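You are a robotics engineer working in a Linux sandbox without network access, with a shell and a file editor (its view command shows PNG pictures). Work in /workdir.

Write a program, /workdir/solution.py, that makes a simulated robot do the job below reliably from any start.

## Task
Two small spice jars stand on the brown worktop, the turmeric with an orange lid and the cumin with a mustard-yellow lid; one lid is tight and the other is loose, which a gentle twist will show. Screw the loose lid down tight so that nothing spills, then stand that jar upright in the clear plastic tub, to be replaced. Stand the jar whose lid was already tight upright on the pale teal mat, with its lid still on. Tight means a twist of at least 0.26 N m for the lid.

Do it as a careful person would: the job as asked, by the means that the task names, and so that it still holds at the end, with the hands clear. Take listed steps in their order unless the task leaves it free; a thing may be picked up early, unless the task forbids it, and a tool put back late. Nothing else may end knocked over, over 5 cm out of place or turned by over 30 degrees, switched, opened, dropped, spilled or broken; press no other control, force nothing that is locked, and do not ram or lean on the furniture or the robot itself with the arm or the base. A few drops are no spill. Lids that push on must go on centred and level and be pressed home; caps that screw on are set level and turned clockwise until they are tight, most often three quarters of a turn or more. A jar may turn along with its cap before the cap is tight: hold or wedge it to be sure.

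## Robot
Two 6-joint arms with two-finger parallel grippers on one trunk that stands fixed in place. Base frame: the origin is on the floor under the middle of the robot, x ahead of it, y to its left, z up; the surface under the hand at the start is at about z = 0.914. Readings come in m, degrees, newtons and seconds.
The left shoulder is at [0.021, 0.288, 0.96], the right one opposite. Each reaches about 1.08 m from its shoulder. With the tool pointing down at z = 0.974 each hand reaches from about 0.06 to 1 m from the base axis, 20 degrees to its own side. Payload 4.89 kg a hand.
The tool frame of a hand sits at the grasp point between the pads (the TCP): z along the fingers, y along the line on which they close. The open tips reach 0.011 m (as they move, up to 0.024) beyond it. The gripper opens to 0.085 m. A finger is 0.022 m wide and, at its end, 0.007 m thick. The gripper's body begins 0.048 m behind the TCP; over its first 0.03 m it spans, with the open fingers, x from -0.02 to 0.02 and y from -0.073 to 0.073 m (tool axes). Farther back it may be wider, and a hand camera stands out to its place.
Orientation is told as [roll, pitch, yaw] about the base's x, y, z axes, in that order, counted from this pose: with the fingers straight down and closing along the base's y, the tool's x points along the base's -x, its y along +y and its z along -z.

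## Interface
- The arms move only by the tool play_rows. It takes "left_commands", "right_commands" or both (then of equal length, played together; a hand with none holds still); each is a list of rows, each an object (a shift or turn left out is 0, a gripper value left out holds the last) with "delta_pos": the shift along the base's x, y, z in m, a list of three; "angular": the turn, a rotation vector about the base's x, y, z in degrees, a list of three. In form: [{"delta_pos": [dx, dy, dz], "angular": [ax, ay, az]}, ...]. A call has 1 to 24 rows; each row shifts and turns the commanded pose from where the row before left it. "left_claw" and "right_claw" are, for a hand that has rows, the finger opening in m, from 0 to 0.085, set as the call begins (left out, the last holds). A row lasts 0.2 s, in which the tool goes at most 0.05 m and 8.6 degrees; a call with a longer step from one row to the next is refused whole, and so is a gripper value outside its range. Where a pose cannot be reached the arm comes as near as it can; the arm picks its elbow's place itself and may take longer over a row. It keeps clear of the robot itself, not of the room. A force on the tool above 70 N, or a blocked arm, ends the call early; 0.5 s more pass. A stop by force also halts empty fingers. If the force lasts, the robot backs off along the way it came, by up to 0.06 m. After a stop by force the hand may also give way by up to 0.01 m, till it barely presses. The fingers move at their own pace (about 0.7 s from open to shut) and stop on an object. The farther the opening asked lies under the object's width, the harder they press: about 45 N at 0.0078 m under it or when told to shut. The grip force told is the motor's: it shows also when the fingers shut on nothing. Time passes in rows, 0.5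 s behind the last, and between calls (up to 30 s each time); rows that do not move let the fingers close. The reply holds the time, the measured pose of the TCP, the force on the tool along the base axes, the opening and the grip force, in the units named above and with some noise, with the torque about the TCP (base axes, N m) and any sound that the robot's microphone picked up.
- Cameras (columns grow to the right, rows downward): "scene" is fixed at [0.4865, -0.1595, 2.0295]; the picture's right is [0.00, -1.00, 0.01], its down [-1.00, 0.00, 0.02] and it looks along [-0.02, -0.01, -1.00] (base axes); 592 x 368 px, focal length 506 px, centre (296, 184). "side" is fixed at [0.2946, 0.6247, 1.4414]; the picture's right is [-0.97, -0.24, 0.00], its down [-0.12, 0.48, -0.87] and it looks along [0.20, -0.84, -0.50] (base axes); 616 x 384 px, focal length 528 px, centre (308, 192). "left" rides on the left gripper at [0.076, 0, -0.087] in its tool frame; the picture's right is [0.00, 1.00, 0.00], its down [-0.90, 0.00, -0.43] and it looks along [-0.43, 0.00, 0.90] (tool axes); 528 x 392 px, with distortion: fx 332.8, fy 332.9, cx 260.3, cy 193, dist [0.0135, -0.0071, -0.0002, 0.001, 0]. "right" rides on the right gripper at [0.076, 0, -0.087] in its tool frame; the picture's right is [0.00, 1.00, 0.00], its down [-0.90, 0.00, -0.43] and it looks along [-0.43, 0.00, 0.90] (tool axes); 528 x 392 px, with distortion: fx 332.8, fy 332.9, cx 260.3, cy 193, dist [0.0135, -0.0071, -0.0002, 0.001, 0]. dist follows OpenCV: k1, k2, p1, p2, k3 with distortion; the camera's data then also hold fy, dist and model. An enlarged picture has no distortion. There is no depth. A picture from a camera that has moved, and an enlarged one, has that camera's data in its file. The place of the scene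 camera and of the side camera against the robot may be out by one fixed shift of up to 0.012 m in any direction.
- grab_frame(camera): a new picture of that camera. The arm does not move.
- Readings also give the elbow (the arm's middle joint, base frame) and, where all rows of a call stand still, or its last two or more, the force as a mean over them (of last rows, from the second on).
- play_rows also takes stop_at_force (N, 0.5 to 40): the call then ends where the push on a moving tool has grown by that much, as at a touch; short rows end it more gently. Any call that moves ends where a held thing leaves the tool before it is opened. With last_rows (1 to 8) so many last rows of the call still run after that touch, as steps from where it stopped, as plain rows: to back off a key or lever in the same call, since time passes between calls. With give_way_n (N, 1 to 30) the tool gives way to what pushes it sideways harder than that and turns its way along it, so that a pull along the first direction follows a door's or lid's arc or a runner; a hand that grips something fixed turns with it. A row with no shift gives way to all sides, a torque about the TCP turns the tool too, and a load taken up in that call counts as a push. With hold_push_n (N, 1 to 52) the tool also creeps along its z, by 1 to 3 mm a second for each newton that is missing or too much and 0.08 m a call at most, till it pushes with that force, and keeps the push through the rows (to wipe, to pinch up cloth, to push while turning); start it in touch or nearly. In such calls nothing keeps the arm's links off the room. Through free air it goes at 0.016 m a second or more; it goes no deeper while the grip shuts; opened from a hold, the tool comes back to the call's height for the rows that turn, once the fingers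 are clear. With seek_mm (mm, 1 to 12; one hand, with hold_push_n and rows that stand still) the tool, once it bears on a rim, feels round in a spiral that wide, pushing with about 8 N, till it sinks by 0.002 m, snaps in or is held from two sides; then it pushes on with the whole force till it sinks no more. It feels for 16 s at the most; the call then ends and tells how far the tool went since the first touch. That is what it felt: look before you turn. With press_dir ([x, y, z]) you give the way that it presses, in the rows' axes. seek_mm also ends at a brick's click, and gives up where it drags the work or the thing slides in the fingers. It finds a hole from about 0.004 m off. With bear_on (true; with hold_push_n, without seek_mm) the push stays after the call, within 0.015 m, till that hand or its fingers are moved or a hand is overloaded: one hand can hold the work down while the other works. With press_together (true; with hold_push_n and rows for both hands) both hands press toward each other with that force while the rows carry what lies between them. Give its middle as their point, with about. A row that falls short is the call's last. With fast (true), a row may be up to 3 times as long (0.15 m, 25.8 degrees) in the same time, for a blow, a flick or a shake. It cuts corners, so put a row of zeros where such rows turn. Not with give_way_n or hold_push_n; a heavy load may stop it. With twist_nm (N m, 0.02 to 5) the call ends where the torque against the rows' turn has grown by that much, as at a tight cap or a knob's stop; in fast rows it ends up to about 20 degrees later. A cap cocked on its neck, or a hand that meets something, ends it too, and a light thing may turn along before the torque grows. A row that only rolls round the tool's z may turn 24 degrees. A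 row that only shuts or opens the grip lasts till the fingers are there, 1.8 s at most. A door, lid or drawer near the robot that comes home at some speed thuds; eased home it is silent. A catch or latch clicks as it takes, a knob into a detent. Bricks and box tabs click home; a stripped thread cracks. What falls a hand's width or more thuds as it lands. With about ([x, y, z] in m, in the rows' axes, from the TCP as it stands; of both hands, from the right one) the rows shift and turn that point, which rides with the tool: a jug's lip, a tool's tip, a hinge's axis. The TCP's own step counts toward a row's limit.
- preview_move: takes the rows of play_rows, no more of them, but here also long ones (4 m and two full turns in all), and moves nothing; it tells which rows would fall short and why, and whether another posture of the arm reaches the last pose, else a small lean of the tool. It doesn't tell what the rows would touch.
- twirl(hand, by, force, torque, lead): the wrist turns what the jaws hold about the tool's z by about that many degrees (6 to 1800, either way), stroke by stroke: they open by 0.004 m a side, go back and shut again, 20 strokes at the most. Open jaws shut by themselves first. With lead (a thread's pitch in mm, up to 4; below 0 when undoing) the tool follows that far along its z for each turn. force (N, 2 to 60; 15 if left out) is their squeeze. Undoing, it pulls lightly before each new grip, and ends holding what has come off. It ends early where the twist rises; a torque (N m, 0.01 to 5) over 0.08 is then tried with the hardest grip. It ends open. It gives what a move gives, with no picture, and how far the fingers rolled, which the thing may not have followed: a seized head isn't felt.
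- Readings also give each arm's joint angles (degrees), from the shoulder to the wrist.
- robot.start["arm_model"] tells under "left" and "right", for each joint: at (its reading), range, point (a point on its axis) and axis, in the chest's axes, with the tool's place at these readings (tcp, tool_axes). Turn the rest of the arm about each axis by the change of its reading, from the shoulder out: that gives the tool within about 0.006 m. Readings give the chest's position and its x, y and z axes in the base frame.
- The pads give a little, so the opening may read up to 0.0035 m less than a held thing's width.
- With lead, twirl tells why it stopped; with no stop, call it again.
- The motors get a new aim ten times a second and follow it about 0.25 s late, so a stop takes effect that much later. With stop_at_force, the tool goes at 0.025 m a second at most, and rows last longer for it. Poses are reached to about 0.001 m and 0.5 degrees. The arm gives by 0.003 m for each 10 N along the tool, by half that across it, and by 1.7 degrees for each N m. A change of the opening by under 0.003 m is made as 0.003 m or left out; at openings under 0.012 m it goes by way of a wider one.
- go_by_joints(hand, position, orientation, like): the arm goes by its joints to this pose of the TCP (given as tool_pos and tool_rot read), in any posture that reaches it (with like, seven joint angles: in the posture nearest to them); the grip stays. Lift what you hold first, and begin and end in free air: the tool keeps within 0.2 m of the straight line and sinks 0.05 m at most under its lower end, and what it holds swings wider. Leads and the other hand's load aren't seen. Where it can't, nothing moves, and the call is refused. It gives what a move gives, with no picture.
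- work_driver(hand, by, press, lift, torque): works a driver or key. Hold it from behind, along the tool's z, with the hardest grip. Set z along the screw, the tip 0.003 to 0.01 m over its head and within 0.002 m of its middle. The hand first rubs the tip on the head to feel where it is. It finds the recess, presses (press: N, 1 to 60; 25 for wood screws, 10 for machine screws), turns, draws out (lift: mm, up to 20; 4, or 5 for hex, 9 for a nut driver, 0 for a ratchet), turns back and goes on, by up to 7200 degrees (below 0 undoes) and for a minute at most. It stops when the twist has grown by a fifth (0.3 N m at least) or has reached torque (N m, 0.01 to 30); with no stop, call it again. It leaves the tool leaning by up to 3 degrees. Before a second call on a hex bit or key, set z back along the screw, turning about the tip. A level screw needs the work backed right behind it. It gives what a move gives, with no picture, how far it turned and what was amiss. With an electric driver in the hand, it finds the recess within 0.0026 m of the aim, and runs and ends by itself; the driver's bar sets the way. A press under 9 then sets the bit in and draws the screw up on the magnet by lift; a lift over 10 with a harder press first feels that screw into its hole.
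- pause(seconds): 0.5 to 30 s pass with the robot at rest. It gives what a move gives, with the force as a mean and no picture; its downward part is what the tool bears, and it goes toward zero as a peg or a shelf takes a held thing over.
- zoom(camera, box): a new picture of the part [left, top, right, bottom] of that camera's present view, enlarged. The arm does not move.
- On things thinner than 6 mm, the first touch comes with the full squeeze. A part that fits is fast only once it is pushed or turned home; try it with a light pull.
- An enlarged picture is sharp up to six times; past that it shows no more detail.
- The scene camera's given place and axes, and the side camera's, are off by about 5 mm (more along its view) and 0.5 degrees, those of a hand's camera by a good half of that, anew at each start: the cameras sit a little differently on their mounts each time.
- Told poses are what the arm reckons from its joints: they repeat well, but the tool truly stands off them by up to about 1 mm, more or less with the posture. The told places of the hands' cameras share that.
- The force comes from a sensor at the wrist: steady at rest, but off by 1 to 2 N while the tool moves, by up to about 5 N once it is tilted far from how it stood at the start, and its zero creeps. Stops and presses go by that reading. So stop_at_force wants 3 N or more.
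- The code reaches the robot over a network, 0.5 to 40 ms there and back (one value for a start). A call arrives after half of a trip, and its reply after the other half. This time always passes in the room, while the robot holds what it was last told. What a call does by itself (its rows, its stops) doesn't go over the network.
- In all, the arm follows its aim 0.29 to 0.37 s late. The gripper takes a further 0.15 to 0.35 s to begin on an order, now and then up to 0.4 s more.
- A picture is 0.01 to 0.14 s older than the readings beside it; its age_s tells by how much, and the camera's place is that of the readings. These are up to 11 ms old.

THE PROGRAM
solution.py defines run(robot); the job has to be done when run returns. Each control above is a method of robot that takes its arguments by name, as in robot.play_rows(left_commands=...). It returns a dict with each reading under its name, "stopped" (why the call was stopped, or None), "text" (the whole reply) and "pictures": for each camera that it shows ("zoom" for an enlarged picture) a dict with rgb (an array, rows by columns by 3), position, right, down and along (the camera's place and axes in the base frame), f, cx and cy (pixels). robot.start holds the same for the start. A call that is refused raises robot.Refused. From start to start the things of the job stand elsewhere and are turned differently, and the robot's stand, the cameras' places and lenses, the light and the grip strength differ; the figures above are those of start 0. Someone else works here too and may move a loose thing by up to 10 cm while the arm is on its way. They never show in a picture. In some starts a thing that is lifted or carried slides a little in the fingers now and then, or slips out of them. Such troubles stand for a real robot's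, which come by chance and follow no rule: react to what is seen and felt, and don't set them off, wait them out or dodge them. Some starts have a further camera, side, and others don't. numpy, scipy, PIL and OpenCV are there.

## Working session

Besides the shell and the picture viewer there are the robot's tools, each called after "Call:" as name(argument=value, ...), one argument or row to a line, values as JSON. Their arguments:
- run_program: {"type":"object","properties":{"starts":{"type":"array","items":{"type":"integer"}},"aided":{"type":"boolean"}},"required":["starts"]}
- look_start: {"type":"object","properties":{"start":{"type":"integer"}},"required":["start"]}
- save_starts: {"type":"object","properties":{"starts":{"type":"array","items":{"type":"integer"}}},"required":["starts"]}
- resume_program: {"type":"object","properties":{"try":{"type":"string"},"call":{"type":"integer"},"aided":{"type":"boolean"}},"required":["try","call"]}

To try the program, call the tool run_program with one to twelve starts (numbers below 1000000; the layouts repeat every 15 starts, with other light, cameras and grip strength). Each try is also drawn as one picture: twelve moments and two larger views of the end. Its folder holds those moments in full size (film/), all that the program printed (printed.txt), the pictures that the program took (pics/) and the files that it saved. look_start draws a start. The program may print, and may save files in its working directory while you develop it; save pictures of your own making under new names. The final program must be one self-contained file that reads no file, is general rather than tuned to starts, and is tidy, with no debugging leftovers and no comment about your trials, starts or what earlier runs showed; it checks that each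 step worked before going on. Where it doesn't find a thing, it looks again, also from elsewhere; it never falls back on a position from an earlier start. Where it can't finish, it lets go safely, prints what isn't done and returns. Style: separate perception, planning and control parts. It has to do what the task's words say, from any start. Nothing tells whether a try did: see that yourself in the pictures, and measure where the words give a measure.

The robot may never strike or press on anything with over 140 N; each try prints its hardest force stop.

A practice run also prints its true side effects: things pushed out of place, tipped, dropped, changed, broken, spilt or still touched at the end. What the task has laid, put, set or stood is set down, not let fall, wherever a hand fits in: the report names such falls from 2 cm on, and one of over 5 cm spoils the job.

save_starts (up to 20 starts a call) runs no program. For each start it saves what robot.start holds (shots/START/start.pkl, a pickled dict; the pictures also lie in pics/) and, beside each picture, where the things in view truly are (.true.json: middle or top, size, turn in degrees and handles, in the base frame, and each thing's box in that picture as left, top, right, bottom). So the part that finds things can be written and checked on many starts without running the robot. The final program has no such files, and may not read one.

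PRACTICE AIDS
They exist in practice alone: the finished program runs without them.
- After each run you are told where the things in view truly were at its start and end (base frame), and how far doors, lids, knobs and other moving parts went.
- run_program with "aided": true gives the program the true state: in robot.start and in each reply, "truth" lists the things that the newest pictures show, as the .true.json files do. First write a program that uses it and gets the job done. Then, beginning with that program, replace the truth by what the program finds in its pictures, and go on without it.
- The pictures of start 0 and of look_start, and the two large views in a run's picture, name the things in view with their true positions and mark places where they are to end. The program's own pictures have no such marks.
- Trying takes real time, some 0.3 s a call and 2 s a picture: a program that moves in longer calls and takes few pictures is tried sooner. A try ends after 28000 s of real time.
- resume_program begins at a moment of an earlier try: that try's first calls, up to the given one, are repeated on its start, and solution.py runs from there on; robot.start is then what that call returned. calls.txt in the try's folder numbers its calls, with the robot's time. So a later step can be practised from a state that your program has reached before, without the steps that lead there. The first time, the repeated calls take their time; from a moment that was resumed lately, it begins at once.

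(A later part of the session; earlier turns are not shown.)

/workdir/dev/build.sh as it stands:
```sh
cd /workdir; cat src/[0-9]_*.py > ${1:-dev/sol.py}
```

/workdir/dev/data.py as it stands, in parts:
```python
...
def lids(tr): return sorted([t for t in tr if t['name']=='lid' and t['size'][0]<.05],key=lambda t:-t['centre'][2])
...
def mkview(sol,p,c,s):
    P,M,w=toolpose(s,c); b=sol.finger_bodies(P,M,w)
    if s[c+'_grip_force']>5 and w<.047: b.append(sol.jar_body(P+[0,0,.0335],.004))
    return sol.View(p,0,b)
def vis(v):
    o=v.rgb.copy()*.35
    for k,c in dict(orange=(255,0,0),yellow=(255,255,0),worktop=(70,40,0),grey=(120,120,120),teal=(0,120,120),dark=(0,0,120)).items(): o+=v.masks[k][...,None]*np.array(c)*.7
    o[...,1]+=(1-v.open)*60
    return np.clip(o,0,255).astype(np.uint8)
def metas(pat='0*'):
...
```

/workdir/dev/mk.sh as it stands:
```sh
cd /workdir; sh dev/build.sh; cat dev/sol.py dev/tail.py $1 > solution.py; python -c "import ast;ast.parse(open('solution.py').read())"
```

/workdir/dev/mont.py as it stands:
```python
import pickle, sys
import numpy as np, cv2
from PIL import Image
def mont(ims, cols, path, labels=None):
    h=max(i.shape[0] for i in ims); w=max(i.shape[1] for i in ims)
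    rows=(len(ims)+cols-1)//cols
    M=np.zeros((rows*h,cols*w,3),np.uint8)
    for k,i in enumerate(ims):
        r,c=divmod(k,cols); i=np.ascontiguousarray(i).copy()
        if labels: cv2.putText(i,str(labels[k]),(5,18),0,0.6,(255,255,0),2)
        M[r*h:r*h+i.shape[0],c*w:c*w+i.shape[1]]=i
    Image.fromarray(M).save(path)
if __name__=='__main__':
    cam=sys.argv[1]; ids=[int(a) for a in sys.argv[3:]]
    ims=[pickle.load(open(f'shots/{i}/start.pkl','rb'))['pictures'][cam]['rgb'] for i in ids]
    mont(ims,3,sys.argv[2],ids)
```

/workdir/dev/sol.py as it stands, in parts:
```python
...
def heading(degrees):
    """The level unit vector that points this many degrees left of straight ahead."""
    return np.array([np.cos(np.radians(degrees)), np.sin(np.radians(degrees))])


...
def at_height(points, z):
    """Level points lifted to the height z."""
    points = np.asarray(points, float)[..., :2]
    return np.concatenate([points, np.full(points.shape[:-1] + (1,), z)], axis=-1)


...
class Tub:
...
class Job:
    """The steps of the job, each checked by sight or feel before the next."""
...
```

View /workdir/runs/014_start42/film.png

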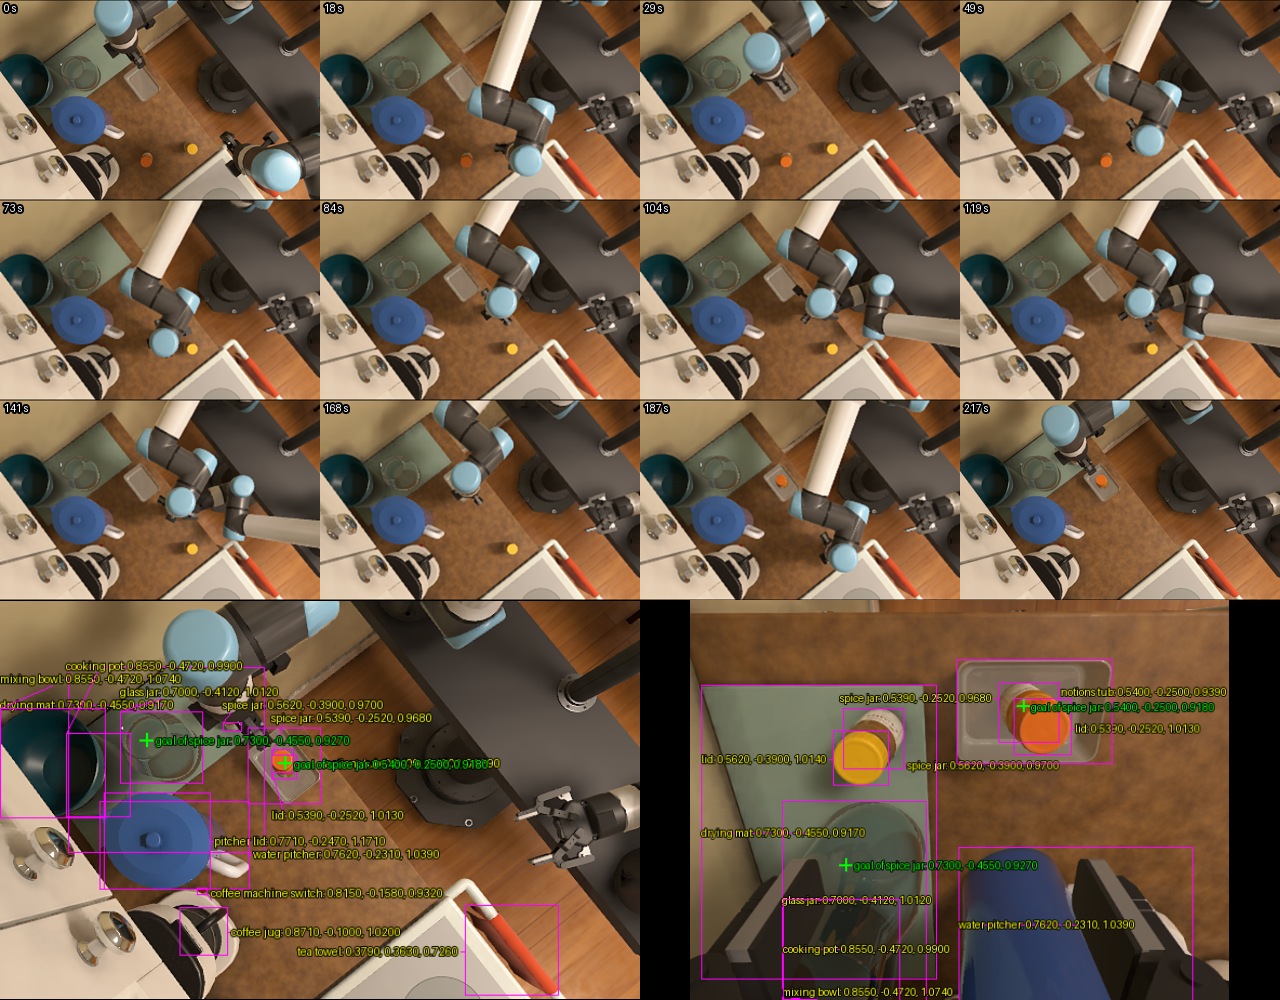

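```bash
cd /workdir; grep -n "rim" runs/014_start43/log.txt | awk '{printf "%s%s ", $1,$4}'; echo; n=$(grep -n "rim [3-9]\." runs/014_start43/log.txt | head -1 | cut -d: -f1); sed -n "$((n-10)),$((n+16))p" runs/014_start43/log.txt | cut -c1-230
```

```text
50:-14.5 55:-15.0 59:-14.5 63:-14.5 67:-14.5 71:-14.5 75:-14.5 138:-8.0 143:-8.0 147:-7.5 151:-8.0 155:11.5 164:-9.0 169:-8.5 173:-8.5 177:-8.5 181:-9.0 185:-9.0 203:-8.0 208:-7.5 212:-7.0 216:-7.0 220:-7.0 224:-7.5 228:-6.5 232:-6.5 236:-7.0 240:-3.5 249:-7.5 254:-7.5 258:-8.0 262:-7.5 266:-7.5 270:-8.5 274:-8.0 278:-8.5 282:-8.5 sed: invalid option -- '1'
Usage: sed [OPTION]... {script-only-if-no-other-script} [input-file]...

  -n, --quiet, --silent
                 suppress automatic printing of pattern space
      --debug
                 annotate program execution
  -e script, --expression=script
                 add the script to the commands to be executed
  -f script-file, --file=script-file
                 add the contents of script-file to the commands to be executed
  --follow-symlinks
                 follow symlinks when processing in place
  -i[SUFFIX], --in-place[=SUFFIX]
                 edit files in place (makes backup if SUFFIX supplied)
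  -l N, --line-length=N
                 specify the desired line-wrap length for the 'l' command
  --posix
                 disable all GNU extensions.
  -E, -r, --regexp-extended
                 use extended regular expressions in the script
                 (for portability use POSIX -E).
  -s, --separate
                 consider files as separate rather than as a single,
                 continuous long stream.
      --sandbox
                 operate in sandbox mode (disable e/r/w commands).
  -u, --unbuffered
                 load minimal amounts of data from the input files and flush
                 the output buffers more often
  -z, --null-data
                 separate lines by NUL characters
      --help     display this help and exit
      --version  output version information and exit

If no -e, --expression, -f, or --file option is given, then the first
non-option argument is taken as the sed script to interpret.  All
remaining arguments are names of input files; if no input files are
specified, then the standard input is read.

GNU sed home page: <https://www.gnu.org/software/sed/>.
General help using GNU software: <https://www.gnu.org/gethelp/>.
```

```bash
cd /workdir; sed -n 148,168p runs/014_start43/log.txt | cut -c1-330 | sed 's/STOP stopped in row.*commanded pose now l/STOP/'
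```

```text
108 157.7 bring/carry r [0.4734, -0.1296, 1.0043] y0 w0.0427 g42 F[0.2, 0.1, -1.1] T0.01   J[0.473, -0.13, 0.978] t0 J[0.496, 0.108, 0.964] t0 L[1.023, 1.008]
109 pic look/look J[0.473, -0.13, 0.978] t0 J[0.496, 0.108, 0.964] t0 L[1.023, 1.008]
   > seen [] {'o': [0.4548, -0.0937, 1.0152], 'y': [0.4957, 0.1087, 1.0192]} tub [0.488, -0.249, 0.027]
   > rim -8.0
110 158.9 bring/carry r [0.4902, -0.1471, 1.0051] y-0 w0.0425 g43 F[-0.7, -0.8, 1.7] T0.00   J[0.486, -0.146, 0.965] t3 J[0.496, 0.108, 0.964] t0 L[1.009, 1.008]
111 pic look/look J[0.486, -0.146, 0.965] t3 J[0.496, 0.108, 0.964] t0 L[1.009, 1.008]
   > seen [] {'o': [0.4548, -0.0937, 1.0152], 'y': [0.4957, 0.1087, 1.0192]} tub [0.488, -0.249, 0.027]
   > rim 11.5
112 159.9 put_back/lower r [0.4902, -0.1469, 1.0052] y-0 w0.0425 g43 F[0.2, -0.5, 1.2] T0.00 STOP  J[0.487, -0.146, 0.965] t3 J[0.496, 0.108, 0.964] t0 L[1.009, 1.008]
113 161.2 release/grip r [0.4902, -0.147, 1.0052] y-0 w0.0708 g0 F[-0.3, 0.0, 0.3] T0.01   J[0.486, -0.143, 0.964] t0 J[0.496, 0.108, 0.964] t0 L[1.009, 1.008]
114 162.6 travel/rise r [0.4906, -0.1465, 1.0586] y-0 w0.0708 g0 F[0.4, -0.6, 0.3] T-0.01   J[0.486, -0.143, 0.964] t0 J[0.496, 0.108, 0.964] t0 L[1.009, 1.008]
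115 163.6 hover/travel r [0.4905, -0.1468, 1.0552] y0 w0.0708 g0 F[-0.3, 0.0, 0.1] T0.00   J[0.486, -0.143, 0.964] t0 J[0.496, 0.108, 0.964] t0 L[1.009, 1.008]
116 pic look/look J[0.486, -0.143, 0.964] t0 J[0.496, 0.108, 0.964] t0 L[1.009, 1.008]
   > seen ['orange', 'tub'] {'o': [0.4856, -0.1425, 1.0147], 'y': [0.4957, 0.1087, 1.0192]} tub [0.489, -0.249, -0.591]
117 167.2 bring/pick r [0.4852, -0.1426, 0.9902] y0 w0.0708 g0 F[0.3, -0.1, 0.9] T0.02   J[0.486, -0.143, 0.964] t0 J[0.496, 0.108, 0.964] t0 L[1.009, 1.008]
118 pic pick/look J[0.486, -0.143, 0.964] t0 J[0.496, 0.108, 0.964] t0 L[1.009, 1.008]
   > rim -9.0
119 168.7 pick/grip r [0.4852, -0.1426, 0.9903] y0 w0.0427 g42 F[0.4, -0.3, 1.2] T0.01   J[0.486, -0.142, 0.964] t0 J[0.496, 0.108, 0.964] t0 L[1.009, 1.008]
120 169.8 bring/carry r [0.4849, -0.1424, 1.0036] y0 w0.0427 g42 F[0.4, -0.4, -1.5] T-0.01   J[0.486, -0.142, 0.977] t0 J[0.496, 0.108, 0.964] t0 L[1.022, 1.008]
121 pic look/look J[0.486, -0.142, 0.977] t0 J[0.496, 0.108, 0.964] t0 L[1.022, 1.008]
   > seen [] {'o': [0.4856, -0.1425, 1.0147], 'y': [0.4957, 0.1087, 1.0192]} tub [0.489, -0.249, -0.591]
```

```bash
cd /workdir; cat > dev/h_moved.py <<'E'

def _hook(p):
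    # dev: make beliefs stale, as if things had been moved, to try the reaction
    import random
    rnd=random.Random(int(abs(p.start['right_tool_pos'][0])*1e4))
    def shifted(W,xy,box):
        for _ in range(1000):
            q=xy[:2]+heading(rnd.uniform(0,360))*rnd.uniform(.05,.1)
            if box[0]<q[0]-W.edge<box[1] and box[2]<q[1]-Y[0]<box[3]: return q
        return xy[:2]
    Y=[None]; st={'pick':0,'carry':0}
    f=Job.pick
    def pick(self,colour):
        W=self.world
        if Y[0] is None: Y[0]=W.tub.centre[1]
        st['pick']+=1
        if (colour,len(self.to_do)) not in st:
            st[(colour,len(self.to_do))]=1
            q=shifted(W,W.lids[colour],(.04,.22,.14,.36)); p.f.write('   > STALE %s %s\n'%(colour,np.round(q-W.lids[colour][:2],3)))
            W.lids[colour]=at_height(q,W.lids[colour][2])
        return f(self,colour)
    Job.pick=pick
    g=Job.carry
    def carry(self,spot):
        W=self.world
        if spot is tub_spot and not st['carry']:
            st['carry']=1
            q=shifted(W,W.tub.centre,(.05,.14,-.03,.1)); p.f.write('   > STALE tub %s\n'%np.round(q-W.tub.centre,3)); print('tub',np.round(q-W.tub.centre,3))
            W.tub=Tub(q,W.tub.yaw+rnd.uniform(-20,20))
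        return g(self,spot)
    Job.carry=carry
E
sh dev/mk.sh dev/h_moved.py
```

```text
(no output)
```

Call:
run_program(
  starts=[52,53,54,55,56,57],
  aided=true,
)

```text
start 52: the program ran to its end; ended at 202 s after 160 calls; force stops 0; side effects: spice tipped; notions tub was pushed out of place; picture: runs/015_start52/film.png
truly, at the start (base frame, m): spice jar middle [0.574, 0.089, 0.964], turned 115.0 degrees; notions tub top [0.54, -0.25, 0.918], turned -94.0 degrees; spice jar middle [0.666, 0.056, 0.964], turned 170.0 degrees; drying mat middle [0.73, -0.455, 0.917], turned -90.0 degrees; lid middle [0.574, 0.089, 1.011], turned 115.0 degrees; glass jar middle [0.7, -0.412, 1.012], turned -90.0 degrees; pitcher lid middle [0.771, -0.247, 1.171], turned -62.0 degrees; notions tub middle [0.54, -0.25, 0.939], turned -90.0 degrees; water pitcher middle [0.762, -0.231, 1.039], turned -62.0 degrees; lid middle [0.666, 0.056, 1.008], turned 170.0 degrees; mixing bowl middle [0.855, -0.472, 1.074], turned -90.0 degrees; cooking pot middle [0.855, -0.472, 0.99], turned -90.0 degrees; corner cupboard drawer middle [0.671, -0.403, 0.766], slid to 0.0 (shut 0.0, open 0.38)
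truly, at the end (base frame, m): spice jar middle [0.473, -0.135, 0.962], turned 86.0 degrees; notions tub top [0.475, -0.164, 0.918], turned -108.0 degrees; spice jar middle [0.666, 0.056, 0.964], turned 170.0 degrees; drying mat middle [0.73, -0.455, 0.917], turned -90.0 degrees; lid middle [0.666, 0.056, 1.008], turned 170.0 degrees; lid middle [0.437, -0.132, 0.989], turned -167.0 degrees; notions tub middle [0.475, -0.164, 0.939], turned -104.0 degrees; water pitcher middle [0.762, -0.231, 1.039], turned -62.0 degrees; pitcher lid middle [0.771, -0.247, 1.171], turned -62.0 degrees; coffee jug middle [0.871, -0.1, 1.02], turned 180.0 degrees; coffee machine switch middle [0.815, -0.158, 0.932], turned to -7.0 degrees (shut -7.0, open 7.0); pan cupboard drawer middle [0.669, -0.056, 0.764], slid to 0.0 (shut 0.0, open 0.38); coffee machine lid middle [0.938, -0.1, 1.22], turned to -0.0 degrees (shut 0.0, open 100.0); coffee machine middle [0.932, -0.1, 1.061], turned -90.0 degrees; lid middle [0.96, 0.065, 1.048], turned -80.0 degrees; tea towel middle [0.379, 0.363, 0.726], its own corners [[0.366, 0.467, 0.6], [0.371, 0.27, 0.592], [0.396, 0.264, 0.635], [0.395, 0.459, 0.631]], 9% lying open
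truly, parts that move: corner cupboard drawer slides from 0 (shut) to 380 (open) mm: 0 at the start, 0 to 0 on the way, 0 at the end; coffee machine switch turns from -7 (shut) to 7 (open) degrees: -7 at the start, -7 to -7 on the way, -7 at the end; coffee machine lid turns from 0 (shut) to 100 (open) degrees: -0 at the start, -0 to -0 on the way, -0 at the end; pan cupboard drawer slides from 0 (shut) to 380 (open) mm: 0 at the start, 0 to 0 on the way, 0 at the end
tub [0.035 0.047]
Stopped: the orange jar is not to be found. Not done: stand that jar in the tub; stand the other jar on the mat.
calls 160 pics 57 t 202.3 cpu 9

start 53: the program ran to its end; ended at 232 s after 176 calls; force stops 0; side effects: none; picture: runs/015_start53/film.png
truly, at the start (base frame, m): spice jar middle [0.7, -0.022, 0.964], turned 11.0 degrees; notions tub top [0.54, -0.25, 0.918], turned -94.0 degrees; spice jar middle [0.54, 0.023, 0.964], turned 42.0 degrees; drying mat middle [0.73, -0.455, 0.917], turned -90.0 degrees; lid middle [0.54, 0.023, 1.008], turned 42.0 degrees; notions tub middle [0.54, -0.25, 0.939], turned -90.0 degrees; pitcher lid middle [0.771, -0.247, 1.171], turned -62.0 degrees; lid middle [0.7, -0.022, 1.011], turned 11.0 degrees; glass jar middle [0.7, -0.412, 1.012], turned -90.0 degrees; water pitcher middle [0.762, -0.231, 1.039], turned -62.0 degrees; mixing bowl middle [0.855, -0.472, 1.074], turned -90.0 degrees; coffee machine switch middle [0.815, -0.158, 0.932], turned to -7.0 degrees (shut -7.0, open 7.0)
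truly, at the end (base frame, m): spice jar middle [0.541, -0.253, 0.968], turned -8.0 degrees; spice jar middle [0.561, -0.39, 0.97], turned 43.0 degrees; drying mat middle [0.73, -0.455, 0.917], turned -90.0 degrees; lid middle [0.561, -0.39, 1.014], turned 43.0 degrees; lid middle [0.541, -0.253, 1.013], turned 90.0 degrees; pitcher lid middle [0.771, -0.247, 1.171], turned -62.0 degrees; glass jar middle [0.7, -0.412, 1.012], turned -90.0 degrees; notions tub middle [0.54, -0.25, 0.939], turned -90.0 degrees; water pitcher middle [0.762, -0.231, 1.039], turned -62.0 degrees; mixing bowl middle [0.855, -0.472, 1.074], turned -90.0 degrees; coffee machine switch middle [0.815, -0.158, 0.932], turned to -7.0 degrees (shut -7.0, open 7.0); cooking pot middle [0.855, -0.472, 0.99], turned -90.0 degrees; tea towel middle [0.379, 0.363, 0.726], its own corners [[0.366, 0.467, 0.6], [0.371, 0.27, 0.592], [0.396, 0.264, 0.635], [0.395, 0.459, 0.631]], 9% lying open; coffee jug middle [0.871, -0.1, 1.02], turned 180.0 degrees; corner cupboard drawer middle [0.671, -0.403, 0.766], slid to 0.0 (shut 0.0, open 0.38); coffee machine lid middle [0.938, -0.099, 1.22], turned to -0.0 degrees (shut 0.0, open 100.0)
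truly, parts that move: coffee machine switch turns from -7 (shut) to 7 (open) degrees: -7 at the start, -7 to -7 on the way, -7 at the end; coffee machine lid turns from 0 (shut) to 100 (open) degrees: -0 at the start, -0 to -0 on the way, -0 at the end; corner cupboard drawer slides from 0 (shut) to 380 (open) mm: 0 at the start, 0 to 0 on the way, 0 at the end; pan cupboard drawer slides from 0 (shut) to 380 (open) mm: 0 at the start, 0 to 0 on the way, 0 at the end
tub [-0.016  0.075]
Done: the orange lid was loose and is tight; its jar is in the tub, the yellow one on the mat.
calls 176 pics 64 t 231.7 cpu 8

start 54: the program ran to its end; ended at 233 s after 180 calls; force stops 0; side effects: none; picture: runs/015_start54/film.png
truly, at the start (base frame, m): spice jar middle [0.64, 0.001, 0.964], turned 79.0 degrees; notions tub top [0.49, -0.25, 0.918], turned -94.0 degrees; spice jar middle [0.516, 0.001, 0.964], turned 170.0 degrees; drying mat middle [0.68, -0.455, 0.917], turned -90.0 degrees; lid middle [0.516, 0.001, 1.008], turned 170.0 degrees; notions tub middle [0.49, -0.25, 0.939], turned -90.0 degrees; lid middle [0.64, 0.001, 1.011], turned 79.0 degrees; glass jar middle [0.65, -0.412, 1.012], turned -90.0 degrees; pitcher lid middle [0.721, -0.247, 1.171], turned -62.0 degrees; water pitcher middle [0.712, -0.231, 1.039], turned -62.0 degrees; mixing bowl middle [0.805, -0.472, 1.074], turned -90.0 degrees; cooking pot middle [0.805, -0.472, 0.99], turned -90.0 degrees; coffee jug middle [0.821, -0.1, 1.02], turned 180.0 degrees; corner cupboard drawer middle [0.621, -0.403, 0.766], slid to 0.0 (shut 0.0, open 0.38)
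truly, at the end (base frame, m): spice jar middle [0.491, -0.25, 0.968], turned 56.0 degrees; notions tub top [0.49, -0.25, 0.918], turned -94.0 degrees; spice jar middle [0.51, -0.389, 0.97], turned 170.0 degrees; drying mat middle [0.68, -0.455, 0.917], turned -90.0 degrees; lid middle [0.51, -0.389, 1.014], turned 170.0 degrees; lid middle [0.491, -0.25, 1.013], turned 156.0 degrees; pitcher lid middle [0.721, -0.247, 1.171], turned -62.0 degrees; glass jar middle [0.65, -0.412, 1.012], turned -90.0 degrees; notions tub middle [0.49, -0.25, 0.939], turned -90.0 degrees; water pitcher middle [0.712, -0.231, 1.039], turned -62.0 degrees; mixing bowl middle [0.805, -0.472, 1.074], turned -90.0 degrees; cooking pot middle [0.805, -0.472, 0.99], turned -90.0 degrees; tea towel middle [0.329, 0.363, 0.726], its own corners [[0.316, 0.467, 0.6], [0.321, 0.27, 0.592], [0.346, 0.264, 0.635], [0.345, 0.459, 0.631]], 9% lying open; coffee jug middle [0.821, -0.1, 1.02], turned 180.0 degrees; corner cupboard drawer middle [0.621, -0.403, 0.766], slid to 0.0 (shut 0.0, open 0.38); coffee machine lid middle [0.888, -0.099, 1.22], turned to -0.0 degrees (shut 0.0, open 100.0)
truly, parts that move: corner cupboard drawer slides from 0 (shut) to 380 (open) mm: 0 at the start, 0 to 0 on the way, 0 at the end; coffee machine switch turns from -7 (shut) to 7 (open) degrees: -7 at the start, -7 to -7 on the way, -7 at the end; coffee machine lid turns from 0 (shut) to 100 (open) degrees: -0 at the start, -0 to -0 on the way, -0 at the end; pan cupboard drawer slides from 0 (shut) to 380 (open) mm: 0 at the start, 0 to 0 on the way, 0 at the end
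tub [0.035 0.061]
Done: the orange lid was loose and is tight; its jar is in the tub, the yellow one on the mat.
calls 180 pics 65 t 232.7 cpu 8

start 55: the program ran to its end; ended at 254 s after 188 calls; force stops 0; side effects: none; picture: runs/015_start55/film.png
truly, at the start (base frame, m): spice jar middle [0.692, -0.07, 0.964], turned -159.0 degrees; notions tub top [0.54, -0.3, 0.918], turned -94.0 degrees; spice jar middle [0.627, 0.011, 0.964], turned -114.0 degrees; drying mat middle [0.73, -0.505, 0.917], turned -90.0 degrees; pitcher lid middle [0.771, -0.297, 1.171], turned -62.0 degrees; glass jar middle [0.7, -0.462, 1.012], turned -90.0 degrees; notions tub middle [0.54, -0.3, 0.939], turned -90.0 degrees; water pitcher middle [0.762, -0.281, 1.039], turned -62.0 degrees; lid middle [0.627, 0.011, 1.008], turned -114.0 degrees; mixing bowl middle [0.855, -0.522, 1.074], turned -90.0 degrees; cooking pot middle [0.855, -0.522, 0.99], turned -90.0 degrees; lid middle [0.692, -0.07, 1.011], turned -159.0 degrees; corner cupboard drawer middle [0.671, -0.453, 0.766], slid to 0.0 (shut 0.0, open 0.38); coffee jug middle [0.871, -0.15, 1.02], turned 180.0 degrees
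truly, at the end (base frame, m): spice jar middle [0.54, -0.299, 0.968], turned -169.0 degrees; notions tub top [0.54, -0.3, 0.918], turned -94.0 degrees; spice jar middle [0.563, -0.438, 0.97], turned -98.0 degrees; drying mat middle [0.73, -0.505, 0.917], turned -90.0 degrees; lid middle [0.54, -0.299, 1.013], turned -70.0 degrees; lid middle [0.563, -0.438, 1.014], turned -98.0 degrees; pitcher lid middle [0.771, -0.297, 1.171], turned -62.0 degrees; notions tub middle [0.54, -0.3, 0.939], turned -90.0 degrees; water pitcher middle [0.762, -0.281, 1.039], turned -62.0 degrees; glass jar middle [0.7, -0.462, 1.012], turned -90.0 degrees; coffee machine switch middle [0.815, -0.208, 0.932], turned to -7.0 degrees (shut -7.0, open 7.0); mixing bowl middle [0.855, -0.522, 1.074], turned -90.0 degrees; tea towel middle [0.379, 0.313, 0.726], its own corners [[0.366, 0.417, 0.6], [0.371, 0.22, 0.592], [0.396, 0.214, 0.635], [0.395, 0.409, 0.631]], 9% lying open; coffee jug middle [0.871, -0.15, 1.02], turned 180.0 degrees; cooking pot middle [0.855, -0.522, 0.99], turned -90.0 degrees; coffee machine lid middle [0.938, -0.15, 1.22], turned to -0.0 degrees (shut 0.0, open 100.0)
truly, parts that move: corner cupboard drawer slides from 0 (shut) to 380 (open) mm: 0 at the start, 0 to 0 on the way, 0 at the end; coffee machine switch turns from -7 (shut) to 7 (open) degrees: -7 at the start, -7 to -7 on the way, -7 at the end; coffee machine lid turns from 0 (shut) to 100 (open) degrees: -0 at the start, -0 to -0 on the way, -0 at the end; pan cupboard drawer slides from 0 (shut) to 380 (open) mm: 0 at the start, 0 to 0 on the way, 0 at the end
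tub [-0.013  0.097]
Done: the orange lid was loose and is tight; its jar is in the tub, the yellow one on the mat.
calls 188 pics 66 t 253.7 cpu 10

start 56: the program ran to its end; ended at 204 s after 172 calls; force stops 0; side effects: none; picture: runs/015_start56/film.png
truly, at the start (base frame, m): spice jar middle [0.577, -0.087, 0.964], turned 50.0 degrees; notions tub top [0.59, -0.3, 0.918], turned -94.0 degrees; spice jar middle [0.675, -0.076, 0.964], turned 101.0 degrees; drying mat middle [0.78, -0.505, 0.917], turned -90.0 degrees; lid middle [0.577, -0.087, 1.011], turned 50.0 degrees; notions tub middle [0.59, -0.3, 0.939], turned -90.0 degrees; lid middle [0.675, -0.076, 1.008], turned 101.0 degrees; glass jar middle [0.75, -0.462, 1.012], turned -90.0 degrees; microwave start button middle [0.722, 0.139, 1.444], slid to -0.0 (shut 0.0, open 0.002); microwave stop button middle [0.722, 0.183, 1.444], slid to -0.0 (shut 0.0, open 0.002); pitcher lid middle [0.821, -0.297, 1.171], turned -62.0 degrees; water pitcher middle [0.812, -0.281, 1.039], turned -62.0 degrees
truly, at the end (base frame, m): spice jar middle [0.589, -0.301, 0.968], turned 27.0 degrees; notions tub top [0.59, -0.3, 0.918], turned -94.0 degrees; spice jar middle [0.61, -0.441, 0.97], turned 101.0 degrees; drying mat middle [0.78, -0.505, 0.917], turned -90.0 degrees; lid middle [0.589, -0.301, 1.013], turned 126.0 degrees; lid middle [0.61, -0.441, 1.014], turned 101.0 degrees; pitcher lid middle [0.821, -0.297, 1.171], turned -62.0 degrees; notions tub middle [0.59, -0.3, 0.939], turned -90.0 degrees; water pitcher middle [0.812, -0.281, 1.039], turned -62.0 degrees; glass jar middle [0.75, -0.462, 1.012], turned -90.0 degrees; coffee machine switch middle [0.865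, -0.208, 0.932], turned to -7.0 degrees (shut -7.0, open 7.0); mixing bowl middle [0.905, -0.522, 1.074], turned -90.0 degrees; tea towel middle [0.429, 0.313, 0.726], its own corners [[0.416, 0.417, 0.6], [0.421, 0.22, 0.592], [0.446, 0.214, 0.635], [0.445, 0.409, 0.631]], 9% lying open; coffee jug middle [0.921, -0.15, 1.02], turned 180.0 degrees; cooking pot middle [0.905, -0.522, 0.99], turned -90.0 degrees; coffee machine lid middle [0.988, -0.15, 1.22], turned to -0.0 degrees (shut 0.0, open 100.0)
truly, parts that move: microwave start button slides from 0 (shut) to 2 (open) mm: -0 at the start, -0 to -0 on the way, -0 at the end; microwave stop button slides from 0 (shut) to 2 (open) mm: -0 at the start, -0 to -0 on the way, -0 at the end; coffee machine switch turns from -7 (shut) to 7 (open) degrees: -7 at the start, -7 to -7 on the way, -7 at the end; coffee machine lid turns from 0 (shut) to 100 (open) degrees: -0 at the start, -0 to -0 on the way, -0 at the end; front right burner knob turns from 0 (shut) to -180 (open) degrees: 0 at the start, 0 to 0 on the way, 0 at the end; pan cupboard drawer slides from 0 (shut) to 380 (open) mm: 0 at the start, 0 to 0 on the way, 0 at the end; corner cupboard drawer slides from 0 (shut) to 380 (open) mm: 0 at the start, 0 to 0 on the way, 0 at the end
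tub [0.037 0.037]
Done: the orange lid was loose and is tight; its jar is in the tub, the yellow one on the mat.
calls 172 pics 62 t 204.3 cpu 8

start 57: the program ran to its end; ended at 245 s after 192 calls; force stops 0; side effects: none; picture: runs/015_start57/film.png
truly, at the start (base frame, m): spice jar middle [0.705, -0.007, 0.964], turned 52.0 degrees; notions tub top [0.54, -0.25, 0.918], turned -94.0 degrees; spice jar middle [0.546, 0.06, 0.964], turned -126.0 degrees; drying mat middle [0.73, -0.455, 0.917], turned -90.0 degrees; notions tub middle [0.54, -0.25, 0.939], turned -90.0 degrees; glass jar middle [0.7, -0.412, 1.012], turned -90.0 degrees; pitcher lid middle [0.771, -0.247, 1.171], turned -62.0 degrees; lid middle [0.546, 0.06, 1.008], turned -126.0 degrees; water pitcher middle [0.762, -0.231, 1.039], turned -62.0 degrees; microwave start button middle [0.672, 0.189, 1.444], slid to -0.0 (shut 0.0, open 0.002); microwave stop button middle [0.672, 0.233, 1.444], slid to -0.0 (shut 0.0, open 0.002); mixing bowl middle [0.855, -0.472, 1.074], turned -90.0 degrees; lid middle [0.705, -0.007, 1.011], turned 52.0 degrees; cooking pot middle [0.855, -0.472, 0.99], turned -90.0 degrees; coffee machine switch middle [0.815, -0.158, 0.932], turned to -7.0 degrees (shut -7.0, open 7.0)
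truly, at the end (base frame, m): spice jar middle [0.544, -0.28, 0.968], turned 31.0 degrees; notions tub top [0.545, -0.281, 0.918], turned -88.0 degrees; spice jar middle [0.574, -0.403, 0.97], turned -106.0 degrees; drying mat middle [0.73, -0.455, 0.917], turned -90.0 degrees; lid middle [0.544, -0.28, 1.013], turned 131.0 degrees; lid middle [0.574, -0.403, 1.014], turned -106.0 degrees; pitcher lid middle [0.771, -0.247, 1.171], turned -62.0 degrees; notions tub middle [0.545, -0.281, 0.939], turned -84.0 degrees; glass jar middle [0.7, -0.412, 1.012], turned -90.0 degrees; water pitcher middle [0.762, -0.231, 1.039], turned -62.0 degrees; mixing bowl middle [0.855, -0.472, 1.074], turned -90.0 degrees; coffee machine switch middle [0.815, -0.158, 0.932], turned to -7.0 degrees (shut -7.0, open 7.0); cooking pot middle [0.855, -0.472, 0.99], turned -90.0 degrees; tea towel middle [0.379, 0.363, 0.726], its own corners [[0.366, 0.467, 0.6], [0.371, 0.27, 0.592], [0.396, 0.264, 0.635], [0.395, 0.459, 0.631]], 9% lying open; coffee jug middle [0.871, -0.1, 1.02], turned 180.0 degrees; corner cupboard drawer middle [0.671, -0.403, 0.766], slid to 0.0 (shut 0.0, open 0.38)
truly, parts that move: microwave start button slides from 0 (shut) to 2 (open) mm: -0 at the start, -0 to -0 on the way, -0 at the end; microwave stop button slides from 0 (shut) to 2 (open) mm: -0 at the start, -0 to -0 on the way, -0 at the end; coffee machine switch turns from -7 (shut) to 7 (open) degrees: -7 at the start, -7 to -7 on the way, -7 at the end; coffee machine lid turns from 0 (shut) to 100 (open) degrees: -0 at the start, -0 to -0 on the way, -0 at the end; corner cupboard drawer slides from 0 (shut) to 380 (open) mm: 0 at the start, 0 to 0 on the way, 0 at the end; pan cupboard drawer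 slides from 0 (shut) to 380 (open) mm: 0 at the start, 0 to 0 on the way, 0 at the end; front right burner knob turns from 0 (shut) to -180 (open) degrees: 0 at the start, 0 to 0 on the way, 0 at the end
tub [0.061 0.05 ]
Done: the orange lid was loose and is tight; its jar is in the tub, the yellow one on the mat.
calls 192 pics 70 t 245.0 cpu 9
```

```bash
cd /workdir; for s in 52 57; do n=$(grep -n "STALE tub" runs/015_start$s/log.txt | cut -d: -f1); sed -n "$((n-3)),$((n+50))p" runs/015_start$s/log.txt | grep -v "pic \|rim" | sed 's/STOP stopped in row.*commanded pose now l/STOP/; s/J\[[^]]*\] t0 L/L/; s/{.*}//' | cut -c1-200; echo; done
```

```text
109 147.8 pick/grip r [0.5081, -0.093, 0.9906] y-0 w0.0416 g32 F[-0.2, 0.3, 0.0] T0.02   J[0.506, -0.093, 0.964] t0 L[1.009, 1.008]
   > STALE tub [0.035 0.047]
110 148.9 carry/carry r [0.5074, -0.0931, 1.0035] y-0 w0.0416 g33 F[0.1, 0.0, -2.7] T0.00   J[0.506, -0.093, 0.977] t0 L[1.022, 1.008]
   > seen []  tub [0.576, -0.204, -12.617]
112 150.2 carry/carry r [0.5148, -0.0978, 1.0039] y-15 w0.0416 g32 F[-0.4, 0.6, -2.0] T0.01   J[0.513, -0.097, 0.977] t0 L[1.022, 1.008]
   > seen []  tub [0.576, -0.204, -12.617]
114 151.5 carry/carry r [0.5096, -0.1293, 1.006] y-15 w0.0416 g33 F[-0.1, 0.2, -1.8] T0.02   J[0.508, -0.129, 0.979] t0 L[1.024, 1.008]
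   > seen []  tub [0.576, -0.204, -12.617]
116 153.2 carry/carry r [0.5097, -0.1291, 1.0583] y-15 w0.0416 g33 F[0.0, -0.1, -2.7] T-0.01   J[0.508, -0.129, 1.032] t0 L[1.076, 1.008]
   > seen []  tub [0.576, -0.204, -12.617]
118 154.3 carry/carry r [0.5178, -0.1464, 1.0593] y-15 w0.0416 g33 F[-1.3, 0.4, -1.7] T0.01   J[0.516, -0.146, 1.033] t0 L[1.077, 1.008]
   > seen []  tub [0.576, -0.204, -12.617]
120 155.8 carry/carry r [0.5468, -0.1755, 1.0581] y-15 w0.0416 g33 F[-0.5, 0.6, -1.7] T0.01   J[0.545, -0.175, 1.031] t1 L[1.076, 1.008]
   > seen []  tub [0.576, -0.204, -12.617]
122 157.3 carry/carry r [0.5765, -0.2041, 1.0582] y-15 w0.0416 g32 F[-0.8, 0.2, -1.3] T0.00   J[0.575, -0.203, 1.032] t0 L[1.076, 1.008]
   > seen ['tub']  tub [0.541, -0.25, -0.433]
124 159.7 carry/carry r [0.5783, -0.2051, 1.0306] y-15 w0.0420 g33 F[0.1, -2.6, 45.3] T0.06   J[0.578, -0.205, 1.012] t5 L[1.056, 1.008] MOVED notions tub [0.54, -0.25, 0.939]->[0.542, -0.248, 0.943]
   > seen ['tub']  tub [0.545, -0.248, -1.942]
126 160.8 bring/put_back r [0.578, -0.2044, 1.031] y-15 w0.0425 g32 F[0.6, -2.2, 17.7] T-0.04   J[0.578, -0.204, 1.012] t5 L[1.057, 1.008] MOVED notions tub [0.542, -0.248, 0.943]->[0.539, -0.246, 0.9
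127 165.8 bring/put_back r [0.5099, -0.1294, 1.0299] y-15 w0.0425 g33 F[1.5, -4.7, 15.0] T-0.04   J[0.512, -0.13, 1.011] t7 L[1.056, 1.008] MOVED notions tub [0.539, -0.246, 0.944]->[0.477, -0.166, 0.
128 166.8 put_back/lower r [0.5091, -0.1287, 1.0305] y-15 w0.0425 g33 F[0.7, -1.4, 2.4] T0.00 STOP  J[0.512, -0.129, 1.012] t7 L[1.056, 1.008]
129 167.8 put_back/lower r [0.5078, -0.1284, 1.0304] y-15 w0.0425 g33 F[0.4, -0.5, -0.9] T0.01 STOP  J[0.51, -0.129, 1.012] t7 L[1.056, 1.008]
130 169.0 release/grip r [0.5077, -0.1284, 1.0302] y-15 w0.0704 g0 F[1.0, 0.2, -0.6] T0.01   J[0.473, -0.135, 0.962] t54 L[0.989, 1.008]
131 170.2 travel/rise r [0.5079, -0.1285, 1.0593] y-15 w0.0704 g0 F[-0.1, -0.1, -0.8] T-0.01   J[0.473, -0.135, 0.962] t54 L[0.989, 1.008]
132 171.5 hover/travel r [0.5077, -0.1285, 1.0542] y-0 w0.0704 g0 F[-0.2, 0.2, -0.2] T0.02   J[0.473, -0.135, 0.962] t54 L[0.989, 1.008]
   > seen ['tub']  tub [0.476, -0.163, -14.623]
134 174.0 search/travel r [0.5515, -0.1282, 1.1851] y-0 w0.0851 g0 F[-0.7, -0.2, -0.9] T0.00   J[0.473, -0.135, 0.962] t54 L[0.989, 1.008]
   > seen ['tub']  tub [0.476, -0.163, -14.623]
136 175.6 search/travel r [0.553, -0.2196, 1.1835] y0 w0.0851 g0 F[0.6, 0.2, -0.5] T0.01   J[0.473, -0.135, 0.962] t54 L[0.989, 1.008]
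   > seen ['tub']  tub [0.477, -0.164, -14.622]
138 177.5 search/travel r [0.5516, -0.03, 1.1838] y-0 w0.0851 g0 F[-0.3, -0.6, -0.8] T0.01   J[0.473, -0.135, 0.962] t54 L[0.989, 1.008]
   > seen ['tub', 'yellow']  tub [0.476, -0.164, -14.651]

115 172.5 pick/grip r [0.5044, -0.0938, 0.9902] y0 w0.0428 g42 F[0.2, 0.8, 1.0] T0.02   J[0.505, -0.093, 0.964] t0 L[1.009, 1.008]
   > STALE tub [0.061 0.05 ]
116 173.6 carry/carry r [0.5042, -0.0937, 1.004] y0 w0.0428 g41 F[0.0, -0.1, -1.6] T0.00   J[0.505, -0.093, 0.977] t0 L[1.022, 1.008]
   > seen []  tub [0.6, -0.2, -7.099]
118 174.7 carry/carry r [0.518, -0.1058, 1.0039] y-5 w0.0428 g41 F[0.2, 0.0, -0.9] T0.01   J[0.518, -0.106, 0.978] t1 L[1.022, 1.008]
   > seen []  tub [0.6, -0.2, -7.099]
120 176.3 carry/carry r [0.5177, -0.1523, 1.0047] y-5 w0.0428 g42 F[-0.3, 0.2, -1.1] T0.00   J[0.518, -0.152, 0.978] t1 L[1.023, 1.008]
   > seen []  tub [0.6, -0.2, -7.099]
122 177.8 carry/carry r [0.5181, -0.1972, 1.0033] y-5 w0.0428 g42 F[0.3, 0.8, -0.8] T0.00   J[0.518, -0.197, 0.977] t1 L[1.022, 1.008] MOVED notions tub [0.54, -0.25, 0.939]->[0.545, -0.28, 0.939]
   > seen []  tub [0.6, -0.2, -7.099]
124 179.5 carry/carry r [0.5185, -0.1975, 1.0586] y-5 w0.0428 g42 F[0.6, 0.9, -0.9] T0.01   J[0.519, -0.197, 1.032] t1 L[1.077, 1.008]
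   > seen []  tub [0.6, -0.2, -7.099]
126 181.0 carry/carry r [0.5586, -0.1989, 1.0578] y-5 w0.0428 g42 F[0.5, -0.1, -0.8] T0.01   J[0.559, -0.199, 1.032] t1 L[1.076, 1.008]
   > seen []  tub [0.6, -0.2, -7.099]
128 182.5 carry/carry r [0.6, -0.1992, 1.0587] y-5 w0.0428 g42 F[-0.4, 0.1, -1.0] T0.01   J[0.6, -0.199, 1.032] t1 L[1.077, 1.008]
   > seen ['tub']  tub [0.544, -0.281, 5.681]
130 184.4 carry/carry r [0.5709, -0.2268, 1.0579] y5 w0.0428 g42 F[0.0, 0.0, -0.9] T0.01   J[0.571, -0.227, 1.032] t1 L[1.076, 1.008]
   > seen ['tub']  tub [0.544, -0.28, 5.761]
132 185.8 carry/carry r [0.5423, -0.2539, 1.0576] y5 w0.0428 g41 F[0.6, -0.1, -0.8] T0.00   J[0.542, -0.253, 1.031] t1 L[1.076, 1.008]
   > seen ['tub']  tub [0.544, -0.28, 5.632]
134 187.2 carry/carry r [0.5436, -0.2802, 1.0586] y5 w0.0428 g42 F[0.3, 0.6, -0.8] T0.00   J[0.544, -0.28, 1.032] t1 L[1.077, 1.008]
   > seen ['tub']  tub [0.544, -0.28, 5.718]
136 190.8 bring/lower r [0.5442, -0.2805, 0.9945] y5 w0.0428 g42 F[0.4, 0.0, 2.0] T0.03 STOP stopped in row 15 (right hand): the force on the tool changed by as much as was asked; the commanded pose n
137 192.2 release/grip r [0.5442, -0.2805, 0.9945] y5 w0.0700 g0 F[0.6, 0.4, 0.7] T0.02   J[0.544, -0.28, 0.968] t0 L[1.013, 1.008]
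138 193.9 travel/rise r [0.5441, -0.2804, 1.0582] y5 w0.0700 g0 F[0.8, -0.4, 0.6] T0.00   J[0.544, -0.28, 0.968] t0 L[1.013, 1.008]
139 195.0 hover/travel r [0.5442, -0.2802, 1.0592] y0 w0.0700 g0 F[0.4, 0.9, 0.1] T0.01   J[0.544, -0.28, 0.968] t0 L[1.013, 1.008]
   > seen ['orange', 'tub']  tub [0.544, -0.28, 5.768]
141 196.7 search/travel r [0.552, -0.2809, 1.1844] y0 w0.0853 g0 F[-0.4, 0.2, 0.1] T-0.01   J[0.544, -0.28, 0.968] t0 L[1.013, 1.008]
   > seen ['orange', 'tub']  tub [0.544, -0.28, 5.77]
143 197.9 search/travel r [0.5515, -0.3199, 1.1842] y-0 w0.0853 g0 F[-0.5, -0.1, 0.3] T0.01   J[0.544, -0.28, 0.968] t0 L[1.013, 1.008]
```

```bash
cd /workdir; cat dev/data.py | head -60; cat dev/mp.py; ls runs/015_start57/pics | head -80 | tr '\n' ' '
```

```text
import pickle,json,glob,numpy as np,os
def shots(ids=None):
    for d in sorted(glob.glob('/workdir/shots/*'),key=lambda s:int(s.split('/')[-1])):
        i=int(d.split('/')[-1])
        if ids is not None and i not in ids: continue
        s=pickle.load(open(d+'/start.pkl','rb'))
        T={}
        for f in glob.glob(d+'/pics/*.true.json'):
            for t in json.load(open(f))['things']: T[t['name']+str(t.get('centre',t.get('top')))]=t
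        for c,p in s['pictures'].items(): yield f's{i}','start',c,p,list(T.values()),s
def runs(pat='005_start*'):
    for d in sorted(glob.glob('/workdir/runs/'+pat)):
        if not os.path.exists(d+'/data.pkl'): continue
        for tag,c,p,tr,rd in pickle.load(open(d+'/data.pkl','rb')): yield d.split('/')[-1],tag,c,p,tr,rd
def proj(p,P):
    d=np.atleast_2d(P)-p['position']; z=d@p['along']; x=d@p['right']/z; y=d@p['down']/z
    if 'dist' in p:
        k1,k2,p1,p2,k3=p['dist']; r=x*x+y*y; g=1+k1*r+k2*r*r+k3*r**3
        x,y=x*g+2*p1*x*y+p2*(r+2*x*x),y*g+p1*(r+2*y*y)+2*p2*x*y
    return np.c_[p['cx']+p['f']*x,p['cy']+p.get('fy',p['f'])*y]
def lids(tr): return sorted([t for t in tr if t['name']=='lid' and t['size'][0]<.05],key=lambda t:-t['centre'][2])
def toolpose(s,h):
    from scipy.spatial.transform import Rotation as Rot
    return np.array(s[h+'_tool_pos']),Rot.from_euler('xyz',s[h+'_tool_rot'],degrees=True).as_matrix()@np.diag([-1.,1,-1]),s[h+'_width']
def mkview(sol,p,c,s):
    P,M,w=toolpose(s,c); b=sol.finger_bodies(P,M,w)
    if s[c+'_grip_force']>5 and w<.047: b.append(sol.jar_body(P+[0,0,.0335],.004))
    return sol.View(p,0,b)
def vis(v):
    o=v.rgb.copy()*.35
    for k,c in dict(orange=(255,0,0),yellow=(255,255,0),worktop=(70,40,0),grey=(120,120,120),teal=(0,120,120),dark=(0,0,120)).items(): o+=v.masks[k][...,None]*np.array(c)*.7
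    o[...,1]+=(1-v.open)*60
    return np.clip(o,0,255).astype(np.uint8)
def metas(pat='0*'):
    import cv2
    for d in sorted(glob.glob('/workdir/runs/'+pat)):
        if not os.path.exists(d+'/meta.pkl'): continue
        m=pickle.load(open(d+'/meta.pkl','rb'))
        fs=[f for f in sorted(glob.glob(d+'/pics/*.png')) if not os.path.basename(f).startswith('000')]
        if len(fs)!=len(m): print('mismatch',d,len(fs),len(m)); continue
        for f,(n,st,c,pic,tr,rd) in zip(fs,m):
            yield d.split('/')[-1],n,st,c,(lambda f=f,pic=pic:{**pic,'rgb':cv2.imread(f)[...,::-1].copy()}),tr,rd,f
import sys, numpy as np
sys.path.insert(0,'/workdir/dev')
from mont import mont
from PIL import Image
import os
fs=sys.argv[3:]
mont([np.array(Image.open(f).convert('RGB')) for f in fs],int(sys.argv[2]),sys.argv[1],[os.path.basename(f)[:-4] for f in fs])
000_left.json 000_left.png 000_right.json 000_right.png 000_scene.json 000_scene.png 000_side.json 000_side.png 006_right.json 006_right.png 009_right.json 009_right.png 011_right.json 011_right.png 013_right.json 013_right.png 016_right.json 016_right.png 018_right.json 018_right.png 021_right.json 021_right.png 023_right.json 023_right.png 026_right.json 026_right.png 028_right.json 028_right.png 030_right.json 030_right.png 035_right.json 035_right.png 039_right.json 039_right.png 043_right.json 043_right.png 049_right.json 049_right.png 051_right.json 051_right.png 055_right.json 055_right.png 057_right.json 057_right.png 060_right.json 060_right.png 062_right.json 062_right.png 064_right.json 064_right.png 067_right.json 067_right.png 069_right.json 069_right.png 071_right.json 071_right.png 077_right.json 077_right.png 080_right.json 080_right.png 082_right.json 082_right.png 086_right.json 086_right.png 088_right.json 088_right.png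 091_right.json 091_right.png 109_right.json 109_right.png 130_right.json 130_right.png 133_right.json 133_right.png 135_right.json 135_right.png 137_right.json 137_right.png 139_right.json 139_right.png 
```

```bash
cd /workdir; cat > dev/t12.py <<'E'
import sys; sys.path.insert(0,'/workdir/dev')
from data import *; import sol, cv2
from mont import mont
ims=[];names=[]
for d,n,st,c,pf,tr,rd,f in metas('015_start57'):
    if n in (114,117,119,121,123,125):
        v=mkview(sol,pf(),'right',rd); ims.append(cv2.addWeighted(pf()['rgb'],.6,vis(v),.6,0)); names.append(str(n)+str(np.round(rd['right_tool_pos'],3)))
mont(ims,3,'/tmp/a.png',names)
E
python dev/t12.py
```

```text
(no output)
```

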